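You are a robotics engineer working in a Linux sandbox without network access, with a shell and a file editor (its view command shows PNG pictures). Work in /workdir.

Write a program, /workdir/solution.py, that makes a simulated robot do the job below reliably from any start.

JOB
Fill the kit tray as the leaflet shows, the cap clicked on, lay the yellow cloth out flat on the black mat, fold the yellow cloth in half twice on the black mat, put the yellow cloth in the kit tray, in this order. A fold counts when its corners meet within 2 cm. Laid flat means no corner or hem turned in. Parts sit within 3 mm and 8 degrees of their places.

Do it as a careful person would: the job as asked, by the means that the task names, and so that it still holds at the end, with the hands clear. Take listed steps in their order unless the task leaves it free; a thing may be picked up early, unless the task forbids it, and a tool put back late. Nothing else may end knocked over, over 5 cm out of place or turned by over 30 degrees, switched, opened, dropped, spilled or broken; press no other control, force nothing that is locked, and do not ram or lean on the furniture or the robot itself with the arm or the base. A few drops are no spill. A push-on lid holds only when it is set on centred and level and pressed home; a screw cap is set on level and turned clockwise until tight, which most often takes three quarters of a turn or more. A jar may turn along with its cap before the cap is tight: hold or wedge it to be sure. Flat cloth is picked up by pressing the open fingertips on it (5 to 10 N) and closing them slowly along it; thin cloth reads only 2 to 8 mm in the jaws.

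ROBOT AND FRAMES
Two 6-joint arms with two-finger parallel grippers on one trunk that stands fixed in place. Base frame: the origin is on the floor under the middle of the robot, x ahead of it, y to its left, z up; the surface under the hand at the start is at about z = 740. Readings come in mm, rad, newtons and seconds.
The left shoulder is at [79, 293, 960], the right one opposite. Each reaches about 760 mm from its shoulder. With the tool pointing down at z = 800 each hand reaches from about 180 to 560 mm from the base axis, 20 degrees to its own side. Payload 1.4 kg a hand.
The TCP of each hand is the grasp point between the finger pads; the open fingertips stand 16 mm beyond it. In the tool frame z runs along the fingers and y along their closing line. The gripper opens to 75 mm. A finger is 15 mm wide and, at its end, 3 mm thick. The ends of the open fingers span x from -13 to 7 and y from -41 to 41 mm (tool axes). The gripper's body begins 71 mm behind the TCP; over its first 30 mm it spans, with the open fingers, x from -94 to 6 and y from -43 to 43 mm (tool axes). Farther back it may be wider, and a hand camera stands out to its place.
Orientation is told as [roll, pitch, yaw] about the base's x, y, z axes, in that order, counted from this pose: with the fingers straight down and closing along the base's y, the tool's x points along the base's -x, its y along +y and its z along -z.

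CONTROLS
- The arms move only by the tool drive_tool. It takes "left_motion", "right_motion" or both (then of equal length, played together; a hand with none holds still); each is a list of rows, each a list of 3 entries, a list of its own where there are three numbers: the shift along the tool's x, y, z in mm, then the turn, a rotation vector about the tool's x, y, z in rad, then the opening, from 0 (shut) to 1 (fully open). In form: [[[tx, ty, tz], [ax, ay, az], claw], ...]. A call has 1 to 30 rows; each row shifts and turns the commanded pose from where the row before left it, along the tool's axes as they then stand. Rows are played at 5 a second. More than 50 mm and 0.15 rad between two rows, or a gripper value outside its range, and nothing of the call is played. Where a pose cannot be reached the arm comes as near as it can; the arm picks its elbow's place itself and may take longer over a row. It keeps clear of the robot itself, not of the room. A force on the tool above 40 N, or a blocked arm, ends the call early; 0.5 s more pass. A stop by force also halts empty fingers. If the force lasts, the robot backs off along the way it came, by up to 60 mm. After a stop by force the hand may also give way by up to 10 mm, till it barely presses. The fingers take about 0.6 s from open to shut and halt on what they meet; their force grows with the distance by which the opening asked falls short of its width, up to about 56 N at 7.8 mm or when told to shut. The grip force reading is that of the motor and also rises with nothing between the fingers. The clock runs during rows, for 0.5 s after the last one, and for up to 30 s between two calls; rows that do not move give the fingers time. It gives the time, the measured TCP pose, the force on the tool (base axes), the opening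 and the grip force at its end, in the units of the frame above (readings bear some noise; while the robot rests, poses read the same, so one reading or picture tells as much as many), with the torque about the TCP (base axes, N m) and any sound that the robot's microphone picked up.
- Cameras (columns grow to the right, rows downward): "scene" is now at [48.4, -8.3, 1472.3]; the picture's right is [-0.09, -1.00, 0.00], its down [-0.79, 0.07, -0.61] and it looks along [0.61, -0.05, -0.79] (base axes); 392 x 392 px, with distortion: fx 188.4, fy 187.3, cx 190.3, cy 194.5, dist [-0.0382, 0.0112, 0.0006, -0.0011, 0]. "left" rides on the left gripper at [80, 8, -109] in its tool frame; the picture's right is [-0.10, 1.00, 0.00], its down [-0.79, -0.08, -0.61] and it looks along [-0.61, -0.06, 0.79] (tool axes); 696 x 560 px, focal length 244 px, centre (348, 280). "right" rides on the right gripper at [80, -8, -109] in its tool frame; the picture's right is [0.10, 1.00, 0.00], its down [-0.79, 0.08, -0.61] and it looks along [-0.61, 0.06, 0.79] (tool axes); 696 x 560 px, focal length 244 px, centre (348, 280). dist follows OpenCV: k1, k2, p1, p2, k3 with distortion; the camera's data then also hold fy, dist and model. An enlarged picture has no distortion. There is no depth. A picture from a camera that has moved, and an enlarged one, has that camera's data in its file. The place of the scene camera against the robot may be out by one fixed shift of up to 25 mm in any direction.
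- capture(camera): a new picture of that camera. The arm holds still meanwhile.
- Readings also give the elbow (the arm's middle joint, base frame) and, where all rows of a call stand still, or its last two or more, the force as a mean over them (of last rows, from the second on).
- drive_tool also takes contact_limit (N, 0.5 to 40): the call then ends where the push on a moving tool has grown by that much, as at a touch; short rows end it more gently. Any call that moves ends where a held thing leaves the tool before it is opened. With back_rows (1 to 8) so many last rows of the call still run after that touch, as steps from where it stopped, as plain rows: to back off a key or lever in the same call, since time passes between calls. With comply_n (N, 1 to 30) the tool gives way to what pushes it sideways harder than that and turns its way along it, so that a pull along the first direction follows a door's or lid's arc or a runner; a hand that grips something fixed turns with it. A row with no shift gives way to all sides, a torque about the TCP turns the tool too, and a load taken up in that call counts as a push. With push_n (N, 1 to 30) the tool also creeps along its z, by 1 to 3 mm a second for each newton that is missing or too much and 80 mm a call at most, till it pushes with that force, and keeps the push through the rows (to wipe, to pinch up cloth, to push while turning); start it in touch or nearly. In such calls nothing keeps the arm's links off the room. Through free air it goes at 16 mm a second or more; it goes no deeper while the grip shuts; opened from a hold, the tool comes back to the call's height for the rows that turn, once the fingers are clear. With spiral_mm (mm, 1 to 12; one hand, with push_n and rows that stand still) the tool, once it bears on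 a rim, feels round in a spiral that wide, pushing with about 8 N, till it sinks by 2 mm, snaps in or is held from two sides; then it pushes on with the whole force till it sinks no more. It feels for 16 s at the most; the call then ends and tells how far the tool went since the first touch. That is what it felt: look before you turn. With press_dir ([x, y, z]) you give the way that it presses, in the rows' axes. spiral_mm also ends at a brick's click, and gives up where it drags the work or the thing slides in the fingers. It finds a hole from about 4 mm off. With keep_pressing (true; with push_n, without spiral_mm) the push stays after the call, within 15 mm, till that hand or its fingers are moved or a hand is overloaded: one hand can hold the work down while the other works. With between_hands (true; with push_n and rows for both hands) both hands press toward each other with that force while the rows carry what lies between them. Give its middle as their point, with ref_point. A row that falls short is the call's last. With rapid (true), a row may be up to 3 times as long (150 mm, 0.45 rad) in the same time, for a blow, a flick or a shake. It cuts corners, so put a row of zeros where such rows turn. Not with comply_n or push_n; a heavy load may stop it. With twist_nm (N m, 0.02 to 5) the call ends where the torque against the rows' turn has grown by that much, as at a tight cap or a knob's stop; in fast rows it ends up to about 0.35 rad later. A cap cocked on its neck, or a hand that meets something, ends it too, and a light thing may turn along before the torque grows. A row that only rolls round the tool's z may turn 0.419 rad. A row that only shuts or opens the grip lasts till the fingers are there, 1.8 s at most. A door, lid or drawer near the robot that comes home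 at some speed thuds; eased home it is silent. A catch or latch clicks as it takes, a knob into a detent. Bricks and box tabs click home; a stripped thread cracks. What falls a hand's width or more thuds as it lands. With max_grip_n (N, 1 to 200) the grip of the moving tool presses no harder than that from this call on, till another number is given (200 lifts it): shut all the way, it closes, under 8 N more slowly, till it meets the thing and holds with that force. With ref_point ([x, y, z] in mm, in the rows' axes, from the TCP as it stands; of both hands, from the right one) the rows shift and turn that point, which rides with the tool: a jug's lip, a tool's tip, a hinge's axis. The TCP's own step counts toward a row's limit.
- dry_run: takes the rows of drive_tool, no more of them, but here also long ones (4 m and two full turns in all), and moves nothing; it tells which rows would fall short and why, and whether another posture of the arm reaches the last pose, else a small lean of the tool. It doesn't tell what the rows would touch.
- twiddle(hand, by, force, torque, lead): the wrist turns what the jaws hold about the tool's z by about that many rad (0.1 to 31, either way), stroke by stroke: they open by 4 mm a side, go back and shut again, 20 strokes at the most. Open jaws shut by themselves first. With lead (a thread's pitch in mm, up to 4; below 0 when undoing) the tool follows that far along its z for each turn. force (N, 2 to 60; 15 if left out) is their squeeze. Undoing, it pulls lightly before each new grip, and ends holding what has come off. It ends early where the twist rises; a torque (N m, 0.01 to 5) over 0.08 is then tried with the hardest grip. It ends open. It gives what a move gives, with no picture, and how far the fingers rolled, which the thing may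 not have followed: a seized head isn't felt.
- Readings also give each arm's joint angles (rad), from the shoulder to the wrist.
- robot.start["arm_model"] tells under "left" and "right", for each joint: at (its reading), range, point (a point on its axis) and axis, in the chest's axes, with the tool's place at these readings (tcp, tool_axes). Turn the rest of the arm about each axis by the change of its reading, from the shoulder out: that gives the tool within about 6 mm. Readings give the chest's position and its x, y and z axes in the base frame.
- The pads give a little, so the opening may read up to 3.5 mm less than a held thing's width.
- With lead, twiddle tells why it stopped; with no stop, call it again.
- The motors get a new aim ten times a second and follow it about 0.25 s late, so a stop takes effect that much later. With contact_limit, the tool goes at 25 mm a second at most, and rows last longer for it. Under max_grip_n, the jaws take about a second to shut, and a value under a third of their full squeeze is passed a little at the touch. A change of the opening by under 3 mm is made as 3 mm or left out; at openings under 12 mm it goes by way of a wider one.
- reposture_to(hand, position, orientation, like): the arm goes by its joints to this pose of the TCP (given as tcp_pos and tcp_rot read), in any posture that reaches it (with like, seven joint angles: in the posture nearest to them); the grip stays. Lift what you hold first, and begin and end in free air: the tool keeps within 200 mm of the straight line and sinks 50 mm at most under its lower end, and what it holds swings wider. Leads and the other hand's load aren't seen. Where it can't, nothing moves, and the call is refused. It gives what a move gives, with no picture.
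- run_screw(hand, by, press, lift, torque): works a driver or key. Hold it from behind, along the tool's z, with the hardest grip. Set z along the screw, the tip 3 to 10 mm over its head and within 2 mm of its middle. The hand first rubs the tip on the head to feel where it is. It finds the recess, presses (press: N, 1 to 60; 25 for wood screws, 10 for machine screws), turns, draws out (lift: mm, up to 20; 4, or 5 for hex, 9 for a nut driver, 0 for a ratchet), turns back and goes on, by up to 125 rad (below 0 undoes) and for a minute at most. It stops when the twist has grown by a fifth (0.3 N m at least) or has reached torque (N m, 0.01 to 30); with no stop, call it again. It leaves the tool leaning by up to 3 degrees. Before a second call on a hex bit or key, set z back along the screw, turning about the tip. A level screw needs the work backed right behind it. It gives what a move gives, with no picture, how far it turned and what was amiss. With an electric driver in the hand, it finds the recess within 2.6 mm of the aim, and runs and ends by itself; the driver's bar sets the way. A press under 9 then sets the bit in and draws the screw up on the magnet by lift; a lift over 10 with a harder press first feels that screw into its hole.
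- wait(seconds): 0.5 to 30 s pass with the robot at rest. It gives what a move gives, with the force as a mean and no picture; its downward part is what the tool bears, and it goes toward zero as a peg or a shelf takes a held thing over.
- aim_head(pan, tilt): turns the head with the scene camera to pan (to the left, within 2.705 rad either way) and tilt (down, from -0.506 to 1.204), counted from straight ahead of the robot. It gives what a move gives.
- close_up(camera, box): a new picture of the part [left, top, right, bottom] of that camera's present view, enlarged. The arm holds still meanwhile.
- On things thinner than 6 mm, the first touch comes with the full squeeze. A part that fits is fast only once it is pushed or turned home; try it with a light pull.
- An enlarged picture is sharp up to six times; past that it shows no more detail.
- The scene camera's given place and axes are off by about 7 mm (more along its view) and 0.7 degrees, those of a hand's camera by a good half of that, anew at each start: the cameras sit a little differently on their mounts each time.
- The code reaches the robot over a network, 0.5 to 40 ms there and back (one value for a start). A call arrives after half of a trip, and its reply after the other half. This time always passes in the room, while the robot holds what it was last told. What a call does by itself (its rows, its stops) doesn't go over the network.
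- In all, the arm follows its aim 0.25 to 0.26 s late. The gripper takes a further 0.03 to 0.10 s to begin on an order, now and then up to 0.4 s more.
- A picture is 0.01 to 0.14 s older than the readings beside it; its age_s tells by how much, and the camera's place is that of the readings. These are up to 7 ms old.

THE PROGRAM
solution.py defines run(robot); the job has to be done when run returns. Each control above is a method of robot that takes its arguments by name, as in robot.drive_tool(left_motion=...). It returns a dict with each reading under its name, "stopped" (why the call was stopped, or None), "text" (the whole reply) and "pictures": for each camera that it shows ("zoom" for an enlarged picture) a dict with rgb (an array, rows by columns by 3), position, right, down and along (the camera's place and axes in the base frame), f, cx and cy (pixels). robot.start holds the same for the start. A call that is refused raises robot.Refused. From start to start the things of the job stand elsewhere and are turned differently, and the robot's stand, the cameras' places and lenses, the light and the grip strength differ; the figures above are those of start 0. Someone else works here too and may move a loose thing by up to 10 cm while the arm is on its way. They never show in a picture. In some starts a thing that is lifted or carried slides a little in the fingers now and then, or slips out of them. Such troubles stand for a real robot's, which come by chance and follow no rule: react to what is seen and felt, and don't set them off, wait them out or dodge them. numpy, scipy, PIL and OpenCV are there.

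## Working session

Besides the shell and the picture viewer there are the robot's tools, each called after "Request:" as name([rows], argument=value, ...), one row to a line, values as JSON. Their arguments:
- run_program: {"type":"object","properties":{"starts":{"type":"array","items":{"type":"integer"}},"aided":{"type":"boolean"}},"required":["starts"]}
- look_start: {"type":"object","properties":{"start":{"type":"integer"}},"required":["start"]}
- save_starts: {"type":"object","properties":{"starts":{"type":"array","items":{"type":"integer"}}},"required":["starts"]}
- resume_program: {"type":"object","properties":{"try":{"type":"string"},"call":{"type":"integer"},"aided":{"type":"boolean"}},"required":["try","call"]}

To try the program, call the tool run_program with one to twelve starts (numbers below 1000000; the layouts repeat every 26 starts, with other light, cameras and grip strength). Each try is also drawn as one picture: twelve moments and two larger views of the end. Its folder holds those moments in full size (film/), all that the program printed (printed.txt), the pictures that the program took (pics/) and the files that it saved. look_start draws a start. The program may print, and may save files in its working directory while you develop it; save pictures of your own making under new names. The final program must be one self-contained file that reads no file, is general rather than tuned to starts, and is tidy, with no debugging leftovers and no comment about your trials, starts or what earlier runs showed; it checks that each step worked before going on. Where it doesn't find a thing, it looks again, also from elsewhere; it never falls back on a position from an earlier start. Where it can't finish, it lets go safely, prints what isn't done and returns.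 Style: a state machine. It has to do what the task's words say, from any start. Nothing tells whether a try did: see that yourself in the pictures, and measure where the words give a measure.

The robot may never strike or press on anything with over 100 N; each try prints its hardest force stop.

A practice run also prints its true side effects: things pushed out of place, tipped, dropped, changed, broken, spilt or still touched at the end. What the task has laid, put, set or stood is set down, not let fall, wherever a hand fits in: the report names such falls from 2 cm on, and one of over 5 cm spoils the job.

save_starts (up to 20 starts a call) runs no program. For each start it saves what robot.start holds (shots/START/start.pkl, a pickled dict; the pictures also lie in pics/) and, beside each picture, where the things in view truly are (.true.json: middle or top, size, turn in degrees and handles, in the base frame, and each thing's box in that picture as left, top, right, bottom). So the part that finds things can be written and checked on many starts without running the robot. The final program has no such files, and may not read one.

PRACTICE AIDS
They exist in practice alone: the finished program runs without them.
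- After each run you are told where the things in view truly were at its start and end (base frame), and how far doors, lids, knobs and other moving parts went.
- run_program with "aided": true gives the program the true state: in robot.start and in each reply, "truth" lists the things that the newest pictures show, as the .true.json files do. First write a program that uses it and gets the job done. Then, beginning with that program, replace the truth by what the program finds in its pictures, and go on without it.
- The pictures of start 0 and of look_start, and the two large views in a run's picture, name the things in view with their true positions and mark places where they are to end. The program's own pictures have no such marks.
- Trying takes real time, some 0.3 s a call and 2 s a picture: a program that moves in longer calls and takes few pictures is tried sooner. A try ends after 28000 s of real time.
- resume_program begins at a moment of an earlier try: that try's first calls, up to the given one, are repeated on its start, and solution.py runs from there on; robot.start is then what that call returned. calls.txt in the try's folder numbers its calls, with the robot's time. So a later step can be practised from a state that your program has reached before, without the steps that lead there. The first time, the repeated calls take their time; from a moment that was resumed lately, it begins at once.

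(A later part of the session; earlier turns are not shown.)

```bash
cd /workdir; cat src/10_geometry.py src/55_cloth_sight.py; cat dev/dbg.py dev/c0.py dev/c2.py dev/c6.py; cat last.sh
```

```text
# ---------------------------------------------------------------- geometry

def rot(vector):
    return cv2.Rodrigues(np.asarray(vector, float))[0]


def rotvec(matrix):
    return Rotation.from_matrix(matrix).as_rotvec()


def rot_z(angle):
    return rot([0.0, 0.0, angle])


def norm(v):
    return np.linalg.norm(v, axis=-1)


def unit(v):
    v = np.asarray(v, float)
    return v / np.maximum(norm(v), 1e-9)[..., None]


def wrap(angle):
    return (angle + np.pi) % (2 * np.pi) - np.pi


def heading(v):
    return float(np.arctan2(v[1], v[0]))


def towards(angle):
    return np.stack([np.cos(angle), np.sin(angle)], -1)


def left_of(v):
    v = np.asarray(v, float)
    return np.stack([-v[..., 1], v[..., 0]], -1)


def cross2(a, b):
    return a[..., 0] * b[..., 1] - a[..., 1] * b[..., 0]


def at(xy, height=0.0):
    """The points at a height above the table over xy."""
    xy = np.asarray(xy, float)[..., :2]
    z = TABLE_Z + np.asarray(height, float)
    shape = np.broadcast_shapes(xy.shape[:-1], z.shape)
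    return np.concatenate([np.broadcast_to(xy, shape + (2,)), np.broadcast_to(z, shape)[..., None]], -1)


def hand_axes(yaw, tilt=0.0, lean=None):
    """Tool axes for a hand that faces the heading yaw and tilts its fingers from straight down towards lean."""
    yaw, tilt, lean = np.broadcast_arrays(yaw, tilt, yaw if lean is None else lean)
    angles = np.stack([lean, -tilt, yaw - lean], -1).reshape(-1, 3)
    return Rotation.from_euler("ZYZ", angles).as_matrix().reshape(yaw.shape + (3, 3)) @ TOOL_DOWN


def grid(*ranges):
    """All combinations of the values, as one flat array for each range."""
    return [values.ravel() for values in np.meshgrid(*ranges, indexing="ij")]


def box_corners(half):
    return np.array([[1, 1], [-1, 1], [-1, -1], [1, -1]]) * np.asarray(half, float)


class Frame:
    """A place and a heading on the table."""

    def __init__(self, xy, yaw):
        self.xy, self.yaw = np.array(xy, float), float(yaw)
        self.axes = np.array([towards(yaw), left_of(towards(yaw))])

    def world(self, local):
        return self.xy + np.asarray(local, float) @ self.axes

    def local(self, xy):
        return (np.asarray(xy, float)[..., :2] - self.xy) @ self.axes.T


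def polygon_samples(corners, count, margin=0.03):
    """Points along the sides of a counter-clockwise polygon, with their outward normals."""
    share = np.linspace(margin, 1 - margin, count)[:, None]
    sides = list(zip(corners, np.roll(corners, -1, 0)))
    points = np.vstack([a + (b - a) * share for a, b in sides])
    normals = np.repeat([-left_of(unit(b - a)) for a, b in sides], count, 0)
    return points, normals


# ---------------------------------------------------------------- pictures

class View:
    """A picture with its camera's pose, and a mask of what the robot hides in it."""

    def __init__(self, picture):
        self.rgb = np.asarray(picture["rgb"], np.float32)
        self.gray = self.rgb.mean(2)
        self.f = float(picture["f"])
        self.centre = np.array([picture["cx"], picture["cy"]]) - 0.5
        self.position = np.array(picture["position"], float)
        axes = np.array([picture["right"], picture["down"], picture["along"]], float).T
        self.axes = Rotation.from_matrix(axes).as_matrix()
        self.hidden = np.zeros(self.gray.shape, np.uint8)

    def project(self, points, pose=None):
        position, axes = pose or (self.position, self.axes)
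        local = (np.asarray(points, float) - position) @ axes
        return self.centre + self.f * local[..., :2] / np.maximum(local[..., 2:], 1.0)

    def rays(self, pixels):
        flat = (np.asarray(pixels, float) - self.centre) / self.f
        return unit(np.concatenate([flat, np.ones_like(flat[..., :1])], -1) @ self.axes.T)

    def on_table(self, pixels, height=0.0):
        rays = self.rays(pixels)
        length = (TABLE_Z + height - self.position[2]) / np.minimum(rays[..., 2], -1e-3)
        return (self.position + rays * length[..., None])[..., :2]

    def sees(self, pixels, border=2):
        rows, columns = self.gray.shape
        u, v = np.rint(np.moveaxis(np.clip(pixels, -9, 9999), -1, 0)).astype(int)
        inside = (u >= border) & (v >= border) & (u < columns - border) & (v < rows - border)
        return inside & (self.hidden[np.clip(v, 0, rows - 1), np.clip(u, 0, columns - 1)] == 0)

    def hide(self, points, margin=0):
        """Mask the convex hull of these points."""
        pixels = np.clip(self.project(points), -4000, 4000)
        hull = cv2.convexHull(np.rint(pixels).astype(np.int32))
        cv2.fillConvexPoly(self.hidden, hull, 1)
        if margin >= 1:
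            cv2.polylines(self.hidden, [hull], True, 1, int(2 * margin))


def sample(image, pixels):
    """Bilinear values of an image at pixels of any shape."""
    pixels = np.asarray(pixels, np.float32)
    flat = pixels.reshape(-1, 2)
    padded = np.zeros((-(-max(len(flat), 1) // 512) * 512, 2), np.float32)
    padded[:len(flat)] = np.clip(flat, -9, 9999)
    values = cv2.remap(image, padded.reshape(-1, 512, 2), None, cv2.INTER_LINEAR,
                       borderMode=cv2.BORDER_REPLICATE)
    return values.reshape((-1,) + image.shape[2:])[:len(flat)].reshape(pixels.shape[:-1] + image.shape[2:])


def pixel_normals(view, points, outward, pose=None):
    """Pixels of contour points that lie level, and the contour's outward normals in the picture."""
    pixels = view.project(points, pose)
    flat = np.zeros_like(points)
    flat[:, :2] = left_of(outward)
    normals = left_of(unit(view.project(points + flat, pose) - pixels))
    flat[:, :2] = outward
    side = np.sign(np.sum(normals * (view.project(points + flat, pose) - pixels), -1))
    return pixels, normals * side[:, None]


def find_steps(image, pixels, normals, reach, accept):
    """Where the image rises most along each normal; accept(inner, outer) picks the steps that count."""
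    span = 6
    offsets = np.arange(-reach - span / 2, reach + span / 2 + 0.1, 0.5)
    profile = sample(image, pixels[:, None] + offsets[:, None] * normals[:, None])
    inner, outer = profile[:, :-2 * span], profile[:, 2 * span:]
    slope = ndimage.gaussian_filter1d(profile, 1.5, axis=1, order=1)[:, span:-span]
    slope = slope * accept(inner, outer) / (1 + (offsets[span:-span] / (1.5 * reach)) ** 2)
    best = slope.argmax(1)
    rows = np.arange(len(best))
    window = profile[rows[:, None], best[:, None] + np.arange(2 * span + 1)]
    rise = np.maximum(window[:, -1:] - window[:, :1], 1e-6)
    below = np.clip((window[:, -1:] - window) / rise, 0, 1).sum(1) - 0.5
    return pixels + (offsets[best] + 0.5 * below)[:, None] * normals, slope[rows, best] > 0


def dark_to_light(inner, outer):
    return (inner < 0.68 * outer) & (outer - inner > 20) & (inner < 115)


def robust_fit(misfit, start, sigma, scale, steps=3, noise=1.0):
    """Gauss-Newton fit with Cauchy weights and a prior round zero; also gives the data's information."""
    x, sigma = np.array(start, float), np.asarray(sigma, float)
    information = np.zeros((len(x), len(x)))
    for _ in range(steps):
        error = misfit(x)
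        slope = np.array([(misfit(x + d) - error) / d.sum() for d in np.diag(sigma * 1e-3)]).T
        weighted = slope.T / (1 + (error / scale) ** 2) / noise ** 2
        information = weighted @ slope
        x -= np.linalg.solve(information + np.diag(sigma ** -2.0), weighted @ error + x / sigma ** 2)
    return x, information


def shifted(pose, twist):
    return pose[0] + twist[:3], rot(twist[3:]) @ pose[1]


def twist_between(start, end):
    return np.r_[end[0] - start[0], cv2.Rodrigues(end[1] @ start[1].T)[0].ravel()]


def fit_to_mat(view, mat, slack, guess=None):
    """The camera pose in which the mat's edges fit the picture, its information, and how well they fit."""
    outline, outward = polygon_samples(mat.world(box_corners(MAT_HALF)), 50)
    points, pose = at(outline), (view.position, view.axes)
    twist = np.zeros(6) if guess is None else guess
    sigma = np.r_[[300.0] * 3, [1.0] * 3] * slack
    reach = slack * view.f * 1.5
    while True:
        reach = max(reach, 2.5)
        pixels, normals = pixel_normals(view, points, outward, shifted(pose, twist))
        hits, good = find_steps(view.gray, pixels, normals, reach, dark_to_light)
        good &= view.sees(pixels, 4) & view.sees(hits, 4)

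        def misfit(x):
            return np.sum((view.project(points[good], shifted(pose, x)) - hits[good]) * normals[good], -1)

        twist, information = robust_fit(misfit, twist, sigma, reach / 7, noise=0.5)
        if reach <= 2.5:
            fitting = np.zeros(len(points), bool)
            fitting[good] = np.abs(misfit(twist)) < 0.7
            return shifted(pose, twist), information, fitting.reshape(4, -1).sum(1)
        reach /= 2


def find_mat(view):
    """The mat's frame from one picture: x runs away from the robot across the bench."""
    cell = 4.0
    cells = np.stack(np.meshgrid(np.arange(-60, 900, cell), np.arange(-800, 800, cell), indexing="ij"), -1)
    pixels = view.project(at(cells))
    shade = np.log(sample(view.gray, pixels) + 5)
    seen = view.sees(pixels)
    if seen.sum() < 5000:
        return None
    light = np.percentile(shade[seen], 85)
    darkness = (np.clip((light - shade - 0.6) / 0.25, -1, 1) * seen).astype(np.float32)
    offsets = np.stack(np.meshgrid(*[np.arange(-64, 65) * cell] * 2, indexing="ij"), -1)
    best = (-np.inf, None)
    for yaw in np.radians(np.arange(-90, 90, 2)):
        beyond = (np.abs(Frame([0, 0], yaw).local(offsets)) - MAT_HALF).max(-1)
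        bands = [(beyond < 0, 0.5), ((beyond > -14) & (beyond < 0), 0.5), ((beyond > 0) & (beyond < 14), -1.0)]
        kernel = sum(band * weight / band.sum() for band, weight in bands).astype(np.float32)
        score = cv2.filter2D(darkness, -1, kernel, borderType=cv2.BORDER_CONSTANT)
        index = np.unravel_index(score.argmax(), score.shape)
        if score[index] > best[0]:
            best = (score[index], Frame(cells[index], yaw))
    return best[1] if best[0] > 0.9 else None


# ---------------------------------------------------------------- seeing cloth

OUTLINE_BLUR = 1.5                          # outlines in pictures lie this far outside the cloth


def yellowness(rgb):
    return (np.minimum(rgb[..., 0], 1.5 * rgb[..., 1]) - rgb[..., 2] - np.maximum(rgb[..., 1] - rgb[..., 0], 0)) / (rgb.mean(-1) + 30)


def resample(contour, step=1.0):
    """Evenly spaced points along a closed contour."""
    closed = np.vstack([contour, contour[:1]])
    way = np.r_[0, np.cumsum(norm(np.diff(closed, axis=0)))]
    marks = np.arange(0, way[-1] - step / 2, step)
    return np.stack([np.interp(marks, way, values) for values in closed.T], -1)


def area(contour):
    return cross2(contour, np.roll(contour, -1, 0)).sum() / 2


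def cloth_outline(view, height=1.0):
    """The counter-clockwise outline of the largest yellow thing, taken to lie at this height, or None."""
    zoom = 3
    shade = cv2.resize(yellowness(view.rgb), None, fx=zoom, fy=zoom, interpolation=cv2.INTER_CUBIC)
    mask = cv2.morphologyEx((shade > 0.6).astype(np.uint8), cv2.MORPH_OPEN, np.ones((3, 3)))
    contours = cv2.findContours(mask, cv2.RETR_EXTERNAL, cv2.CHAIN_APPROX_NONE)[0]
    outlines = [view.on_table((contour[:, 0] + 0.5) / zoom - 0.5, height) for contour in contours]
    outline = max(outlines, key=lambda points: abs(area(points)), default=None)
    if outline is None or abs(area(outline)) < 2500:
        return None
    outline = ndimage.gaussian_filter1d(outline, 1.5, axis=0, mode="wrap")
    return resample(outline if area(outline) > 0 else outline[::-1])


class Corner:
    """A jutting point of an outline, with the lines of the two edges that meet there."""

    def __init__(self, outline, index):
        self.index, self.xy = index, outline[index]
        lines, self.waver = [], 0.0
        for sense in (1, -1):
            points = outline[(index + sense * np.arange(4, 22)) % len(outline)]
            middle = points.mean(0)
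            along = np.linalg.svd(points - middle)[2][0]
            along = along * np.sign(along @ (middle - self.xy))
            self.waver = max(self.waver, np.std(cross2(along, points - middle)))
            lines.append((middle, along))
        (a, self.ahead), (b, self.behind) = lines
        self.angle = (heading(self.behind) - heading(self.ahead)) % (2 * np.pi)
        self.inward = towards(heading(self.ahead) + self.angle / 2)
        apex = a + self.ahead * cross2(b - a, self.behind) / max(cross2(self.ahead, self.behind), 0.05)
        self.blunt = norm(outline - apex).min()
        self.trueness = float(np.exp(-((self.angle - np.pi / 2) / 0.35) ** 2 - (self.blunt / 1.5) ** 2 - (self.waver / 0.6) ** 2))


def find_corners(outline):
    before, after = np.roll(outline, 9, 0) - outline, np.roll(outline, -9, 0) - outline
    bend = np.arctan2(cross2(-before, after), np.sum(-before * after, -1))
    peaks = (bend == ndimage.maximum_filter1d(bend, 21, mode="wrap")) & (bend > 0.45)
    return [Corner(outline, index) for index in np.flatnonzero(peaks)]


def pinch_spot(view, near, outward, line, opening):
    """The place farthest out along outward, round near, where both open fingertips land on the cloth, or None."""
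    steps = np.arange(-100, 101.0)
    cells = near + np.stack(np.meshgrid(steps, steps, indexing="ij"), -1)
    pixels = view.project(at(cells, 2))
    cloth = (sample(yellowness(view.rgb), pixels) > 0.6) & view.sees(pixels)
    depth = ndimage.distance_transform_edt(ndimage.binary_closing(cloth, iterations=2))
    firm = np.min([ndimage.shift(depth, line * share * opening, order=1) for share in (-0.5, 0, 0.5)], 0) >= 9
    firm &= norm(cells - near) < 65
    return cells[firm][(cells[firm] @ outward).argmax()] if firm.any() else None


class Sheet:
    """The outline of the cloth as it lies, and the four-sided shape that fits it.

    Seen along the heading nearest to yaw, the corners are far left, near left, near right and far right."""

    def __init__(self, outline, yaw=0.0):
        self.outline, self.area = outline, area(outline)
        centre, _, angle = cv2.minAreaRect(outline.astype(np.float32))
        frame = Frame(centre, yaw + wrap(4 * (np.radians(angle) - yaw)) / 4)
        self.tips = (frame.local(outline) @ box_corners([1, 1]).T).argmax(0)
        lines = []
        for first, last in zip(self.tips, np.roll(self.tips, -1)):
            count = max((last - first) % len(outline), 12)
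            points = outline[(first + np.arange(count // 10, count - count // 10)) % len(outline)]
            fit = cv2.fitLine(points.astype(np.float32), cv2.DIST_HUBER, 1.0, 0.01, 0.01).ravel().astype(float)
            along = fit[:2] * np.sign(fit[:2] @ (points[-1] - points[0]))
            lines.append((fit[2:] + left_of(along) * OUTLINE_BLUR, along))
        self.corners = np.array([a + u * cross2(b - a, v) / max(cross2(u, v), 0.3)
                                 for (a, u), (b, v) in zip(lines[-1:] + lines, lines)])
        self.centre = self.corners.mean(0)
        self.edges = np.roll(self.corners, -1, 0) - self.corners
        self.sides = norm(self.edges)
        self.diagonals = norm(self.corners[:2] - self.corners[2:])
        self.frame = Frame(self.centre, heading(self.edges[2] - self.edges[0] + left_of(self.edges[1] - self.edges[3])))
        self.half = np.array([self.sides[::2].mean(), self.sides[1::2].mean()]) / 2

import pickle, time, os
np.set_printoptions(linewidth=200, suppress=True, precision=2)
_LOG = []
def log(*a):
    with open('log.txt', 'a') as f:
        print(*a, file=f)
def save_state(rig, name, **extra):
    pickle.dump(dict(arms=[dict(a.__dict__) for a in rig.arms], mat=(rig.mat.xy, rig.mat.yaw), scene=rig.scene, scene_error=rig.scene_error, **extra), open(name, 'wb'))
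def load_state(robot, name):
    d = pickle.load(open(name, 'rb')); rig = Rig.__new__(Rig); rig.robot = robot; rig.arms = []
    for a in d['arms']:
        arm = Arm.__new__(Arm); arm.__dict__.update(a); arm.measure_links(); arm.friction = a.get('friction', np.array([3.0, 11.0, 7.0, 5.0, 6.0, 4.0]) / 1000); arm.update(robot.start); arm.rest_here(); arm.claw = 0 if arm.gap < 12 else arm.gap / 75; rig.arms.append(arm)
    rig.left, rig.right = rig.arms; rig.mat = Frame(*d['mat']); rig.scene = d['scene']; rig.scene_error = d['scene_error']; rig.reply = robot.start; rig.obstacles = {}
    return rig, d
def vdump(v):
    d = dict(v.__dict__); d['rgb'] = v.rgb.astype(np.uint8); d.pop('gray'); d = {k: x for k, x in d.items() if k in ('rgb','f','centre','position','axes','hidden','hand')}
    return d
def vload(d):
    v = View.__new__(View); v.__dict__.update(d); v.rgb = v.rgb.astype(np.float32); v.gray = v.rgb.mean(2); return v
def truth_frame(rig, truth):
    m = [t for t in truth if t['name'] == 'black mat'][0]
    F = Frame(m['top'][:2], np.radians(m['yaw'] + 90))
    return lambda p: np.concatenate([rig.mat.world(F.local(np.array(p, float))), np.array(p, float)[..., 2:]], -1)
def thing(truth, name, key='centre'):
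    return next((t for t in truth if t['name'] == name and key in t), None)
class Spy:
    """logs every call with whatever its reply says beyond the readings"""
    def __init__(s, robot): s._r = robot; s.start = robot.start; s.Refused = robot.Refused; s.n = 0; s.truth = None
    def __getattr__(s, name):
        fn = getattr(s._r, name)
        def call(**kw):
            rep = fn(**kw); s.n += 1
            keys = ('clock', 'left_', 'right_', 'chest', 'head pan', 'truth')
            txt = ' | '.join(l for l in rep.get('text', '').split('\n') if l.strip() and not l.startswith(keys))
            a = {k: (len(v) if k.endswith('motion') else v) for k, v in kw.items() if k != 'press_dir'}
            with open('spy.txt', 'a') as f:
                print(s.n, rep.get('clock'), name, a, rep.get('stopped') or '', txt[:600] if name not in ('capture', 'close_up') else '', [rep.get(h + k) for h in HANDS if h + '_motion' in kw for k in ('_tcp_pos', '_finger_gap', '_contact_force')], file=f)
            return rep
        return call
def guard(fn):
    def run(robot):
        import traceback
        try: fn(robot)
        except Exception: log('CRASH', traceback.format_exc()[-700:])
    return run
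class X:
    def __init__(s, robot, state):
        robot = Spy(robot); s.robot = robot; s.rig, s.d = load_state(robot, state); s.rig.heard(robot.start)
        s.H = ClothHands(s.rig)
        s.T = robot.capture(camera='scene')['truth']; s.W = truth_frame(s.rig, s.T); s.n = 0
    def snap(s, name, pts=None):
        rig = s.rig
        v = rig.scene_view(at(rig.mat.world([[-170,-190],[-170,330],[230,-190],[230,330]])) if pts is None else pts)
        s.n += 1; cv2.imwrite(f's{s.n:02d}_{name}.png', v.rgb[..., ::-1].astype(np.uint8))
        return s.cloth(name)
    def cloth(s, name=''):
        c = thing(s.robot.capture(camera='scene')['truth'], 'yellow cloth')
        if c is None: log(name, 'no cloth'); return
        C = s.W(c['own_corners']); s.C = C
        log(name, np.round(C).astype(int).tolist(), 'top', c['top_z'], 'open', c['lies_open'])
        return C
    def hsnap(s, arm, name):
        v = s.rig.hand_view(arm, learn=False); s.n += 1; cv2.imwrite(f's{s.n:02d}_{name}.png', v.rgb[..., ::-1].astype(np.uint8))
    def tcp(s, tip, R): return np.asarray(tip) - R @ [-3, 0, TIP] + UP * 10 * abs(R[2, 0])
    def over(s, arm, xy, R, h, claw=None):
        q = arm.reach((s.tcp(at(xy, h), R), R)); assert q is not None, 'unreachable'
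        s.rig.swing({arm: q}, claws=None if claw is None else {arm: claw})
    def cap_away(s):
        rig = s.rig; a = rig.right; p = s.W(thing(s.T, 'spray cap')['centre'])[:2]; R = hand_axes(heading(p - a.base), .2)
        s.over(a, p, R, 130); rig.line(a, (at(p, 45), R)); rig.settle(a); rig.line(a, (at(p, 21), R), step=10); rig.settle(a)
        rig.grip({a: 0}, 6, max_grip_n=15); log('cap gap', a.gap); rig.shift(a, UP * 100)
        p = rig.mat.world([-60, -300]); R = hand_axes(0, .2); s.over(a, p, R, 100); rig.line(a, (at(p, 21), R), step=10); rig.grip({a: .6}, 4, max_grip_n=200); rig.shift(a, UP * 120); rig.park(a)
@guard
def run(robot):
    x = X(robot, '/workdir/runs/009_start14/state.pkl'); P = nextp(); globals()[P.pop('f')](x, **P)
def hlook(x, a, xy, name, h=110, box=None):
    rig = x.rig; H = x.H
    plan = H.plan({a: xy}); R = plan[1][a][2]
    rig.swing({a: rig.joint_path(a, [(tcp_for(at(xy - towards(plan[1][a][1]) * 30, h), R), R)])[0]}, claws={a: 1})
    v = rig.hand_view(a, box or [198, 60, 498, 300], learn=False); x.n += 1
    C = x.C; im = v.rgb[..., ::-1].astype(np.uint8).copy()
    for i, c in enumerate(C): cv2.putText(im, str(i), tuple(int(k) for k in v.project(c)), 0, .4, (255, 0, 0), 1, cv2.LINE_AA)
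    cv2.imwrite(f's{x.n:02d}_{name}.png', im)
def look(x, name, pts=None):
    rig = x.rig; M = rig.mat
    v = rig.scene_view(at(M.world(box_corners(MAT_HALF + 10))) if pts is None else pts); o = cloth_outline(v)
    C = x.cloth(name); S = Sheet(o)
    x.n += 1; pickle.dump(dict(view=vdump(v), C=C, mat=(M.xy, M.yaw)), open(f'd{x.n:02d}.pkl', 'wb'))
    im = v.rgb[..., ::-1].astype(np.uint8).copy()
    for i, c in enumerate(C): cv2.circle(im, tuple(int(k) for k in v.project(c)), 4, (255, 0, 0), 1)
    cv2.imwrite(f's{x.n:02d}_{name}.png', im); log('  area', round(S.area), 'sides', S.sides.round(), 'diag', S.diagonals.round(), 'true diag', norm(C[:2] - C[2:]).round(), 'call', x.robot.n); return S, C
def square(x, S, gain=1.0):
    rig = x.rig; l, r = rig.arms; H = x.H; M = rig.mat
    i = S.diagonals.argmin(); ends = sorted(S.corners[[i, i + 2]], key=lambda p: -p[1]); d = unit(ends[0] - ends[1]); pull = np.ptp(S.diagonals) / 4 * gain
    ok = H.rub({a: (p - d * a.side * 28, p - d * a.side * (28 - pull)) for a, p in zip((l, r), ends)}, 5); log('pull', pull, ok); rig.park(l, r)
def mism(x, C, u):
    v = left_of(u); D = norm(C[:, None] - C[None]); 
    log('   rel', [(round(float((c[:2] - C[:, :2].mean(0)) @ u)), round(float((c[:2] - C[:, :2].mean(0)) @ v)), round(float(c[2] - 740))) for c in C], 'near', np.sort(D + np.eye(4) * 999, 1)[:, 0].round(), 'max', D.max().round())
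def foldA(x, S, u, end, opening=44, inset=12, trail=True):
    """u: wished laying direction; end: where the fold edge's middle ends"""
    rig = x.rig; l, r = rig.arms; H = x.H; M = rig.mat
    mids = S.corners + S.edges / 2; i = np.abs(unit(S.edges[:2]) @ u).argmax(); ml, mr = sorted(mids[[i, i + 2]], key=lambda p: -p[1]); e = unit(ml - mr); n = -left_of(e)
    spots = {l: ml - e * inset, r: mr + e * inset}
    plan = H.plan(spots, {l: n, r: n}); log('plan', plan and (round(plan[0], 2), np.array([w[1] for w in plan[1].values()]), heading(n)))
    H.approach(spots, plan[1], opening); ok = H.pinch(spots, opening); log('pinch', ok, l.gap, r.gap, [(H.touch(a) - spots[a]).round(1) for a in spots])
    if not ok: return
    width = norm(spots[l] - spots[r]) - 2; v = left_of(u) * np.sign(left_of(u) @ e); turn = wrap(heading(v) - heading(e))
    P = lambda f, h: {a: at(end - u * f + v * a.side * width / 2, h) for a in (l, r)}
    path = lambda *ps: {a: [p[a] for p in ps] for a in (l, r)}
    H.carry({a: [H.tip(a) + UP * 130, P(165, 140)[a]] for a in (l, r)}, turn); mism(x, x.cloth('  hang'), u)
    H.carry(path(P(150, 105), P(50, 30), P(0, 6)), trail=-u if trail else u * 0); mism(x, x.cloth('  laid'), u); log([a.goal[1][:, 2].round(2) for a in (l, r)])
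    withdraw(x, l, r)
def foldB(x, S, a, sense=-1, opening=75, push=8, back=0):
    rig = x.rig; H = x.H; M = rig.mat
    i = S.sides[:2].argmax(); e = unit(S.edges[i] - S.edges[i + 2]); e = e * np.sign(e[1]); p = S.centre + left_of(e) * back
    plan = H.plan({a: p}, {a: e}); H.approach({a: p}, plan[1], opening); H.pinch({a: p}, opening, push); log('pinch', a.gap, H.yaw[a], a.goal[1][:, 2])
    P = lambda k, h: at(p + e * k * sense, h); u = e * sense
    H.carry({a: [P(0, 125), P(-90, 125)]}, trail=e * 0); mism(x, x.cloth('  hang'), u); x.hsnap(a, 'hang')
    H.carry({a: [P(-75, 90), P(20, 30), P(65, 8)]}, trail=-u); mism(x, x.cloth('  laid'), u); x.hsnap(a, 'laid')
    withdraw(x, a); return u
def pat(x, a, p, d, slide=0, push=5):
    H = x.H; plan = H.plan({a: p}, {a: left_of(d)}, .5); H.approach({a: p - d * slide}, plan[1], 0)
    H.hover({a: p - d * slide}, 18); x.rig.settle(a, within=2.5); H.hover({a: p}, 2, step=5); H.slide({a: (p, p)}, push, rows=2); H.hover({a: p}, 4); H.hover({a: p}, 50)
def turn_cloth(x, spots, centre, to, turn):
    H = x.H; n = int(max(abs(turn) / .09, norm(to - centre) / 12)) + 2; sh = np.linspace(0, 1, n)
    tracks = {a: np.array([centre + (to - centre) * s + rot_z(turn * s)[:2, :2] @ (p - centre) * (1 + .02 * min(4 * s, 1)) for s in sh]) for a, p in spots.items()}
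    plan = H.shove_plan(tracks, turn); log('shove', plan and plan[0]); H.shove(tracks, plan[1])
def nextp():
    L = open('/workdir/dev/queue.txt').read().strip().split('\n'); open('/workdir/dev/queue.txt', 'w').write('\n'.join(L[1:])); log('PARAMS', L[0]); return eval('dict(' + L[0] + ')')
def foldB(x, S, a, sense=-1, opening=75, push=8, back=0):
    rig = x.rig; H = x.H; M = rig.mat
    i = S.sides[:2].argmax(); e = unit(S.edges[i] - S.edges[i + 2]); e = e * np.sign(e[1]); p = S.centre + left_of(e) * back
    plan = H.plan({a: p}, {a: e}); H.approach({a: p}, plan[1], opening); H.pinch({a: p}, opening, push); log('pinch', a.gap)
    P = lambda k, h: at(p + e * k * sense, h); u = e * sense
    H.carry({a: [P(0, 125), P(-110, 125)]}, trail=e * 0); mism(x, x.cloth('  hang'), u)
    H.carry({a: [P(-50, 85), P(35, 28), P(70, 8)]}, trail=-u)
    withdraw(x, a); return u
def hem_pinch(x, a, hem, n, g, push=6, out=10):
    rig = x.rig; H = x.H; op = g + out; p0 = hem + n * (g - op / 2); p1 = hem + n * g
    plan = H.plan({a: p0}, {a: n}); H.approach({a: p0}, plan[1], op); H.hover({a: p0}, 16); rig.settle(a, within=2); H.hover({a: p0}, 2, step=6)
    H.slide({a: (p0, p0)}, push, rows=2)
    if not H.slide({a: (p0, p1)}, push, (op, 0)): rig.sync(a); H.slide({a: (p1, p1)}, push, (0, 0), 4)
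    log('pinched', a.gap, (H.touch(a) - p1).round(1)); H.hover({a: p1}, 8, claws={a: 0}); return p1
def foldC(x, S, a, g=30, side=12, top=90):
    rig = x.rig; H = x.H; M = rig.mat
    L = M.local(S.corners); far = np.argsort(L[:, 0])[2:]; cr, cl = sorted(S.corners[far], key=lambda p: p[1]); n = unit(cl - cr); b = left_of(n)
    p = hem_pinch(x, a, cr + b * side, n, g); C = x.cloth('pinch'); log('corner from tip', (C[:2] - H.tip(a)).round().tolist())
    q = cl + b * side + n * -2
    P = lambda s, h: at(p + (q - p) * s, h)
    H.carry({a: [P(.08, 45), P(.25, top)]}, trail=n * 0); C = x.cloth('up'); log('corner from tip', (C[:2] - H.tip(a)).round().tolist()); x.hsnap(a, 'up')
    H.carry({a: [P(.5, top), P(.8, top * .6), P(1, 16)]}, trail=n); C = x.cloth('over'); log('corner from tip', (C[:2] - H.tip(a)).round().tolist(), a.goal[1][:, 2]); x.hsnap(a, 'over')
    withdraw(x, a); return n
#!/bin/bash
# logs and pictures of the last N runs
cd /workdir; ds=$(ls -d runs/* | tail -$1); for d in $ds; do echo "== $d"; grep -E "${2:-.}" $d/log.txt | sed 's/np.float64//g'; done; python3 tools/mont.py view/a.png ${3:-4} ${4:-300} $(for d in $ds; do ls $d/s[0-9]*.png; done)
```

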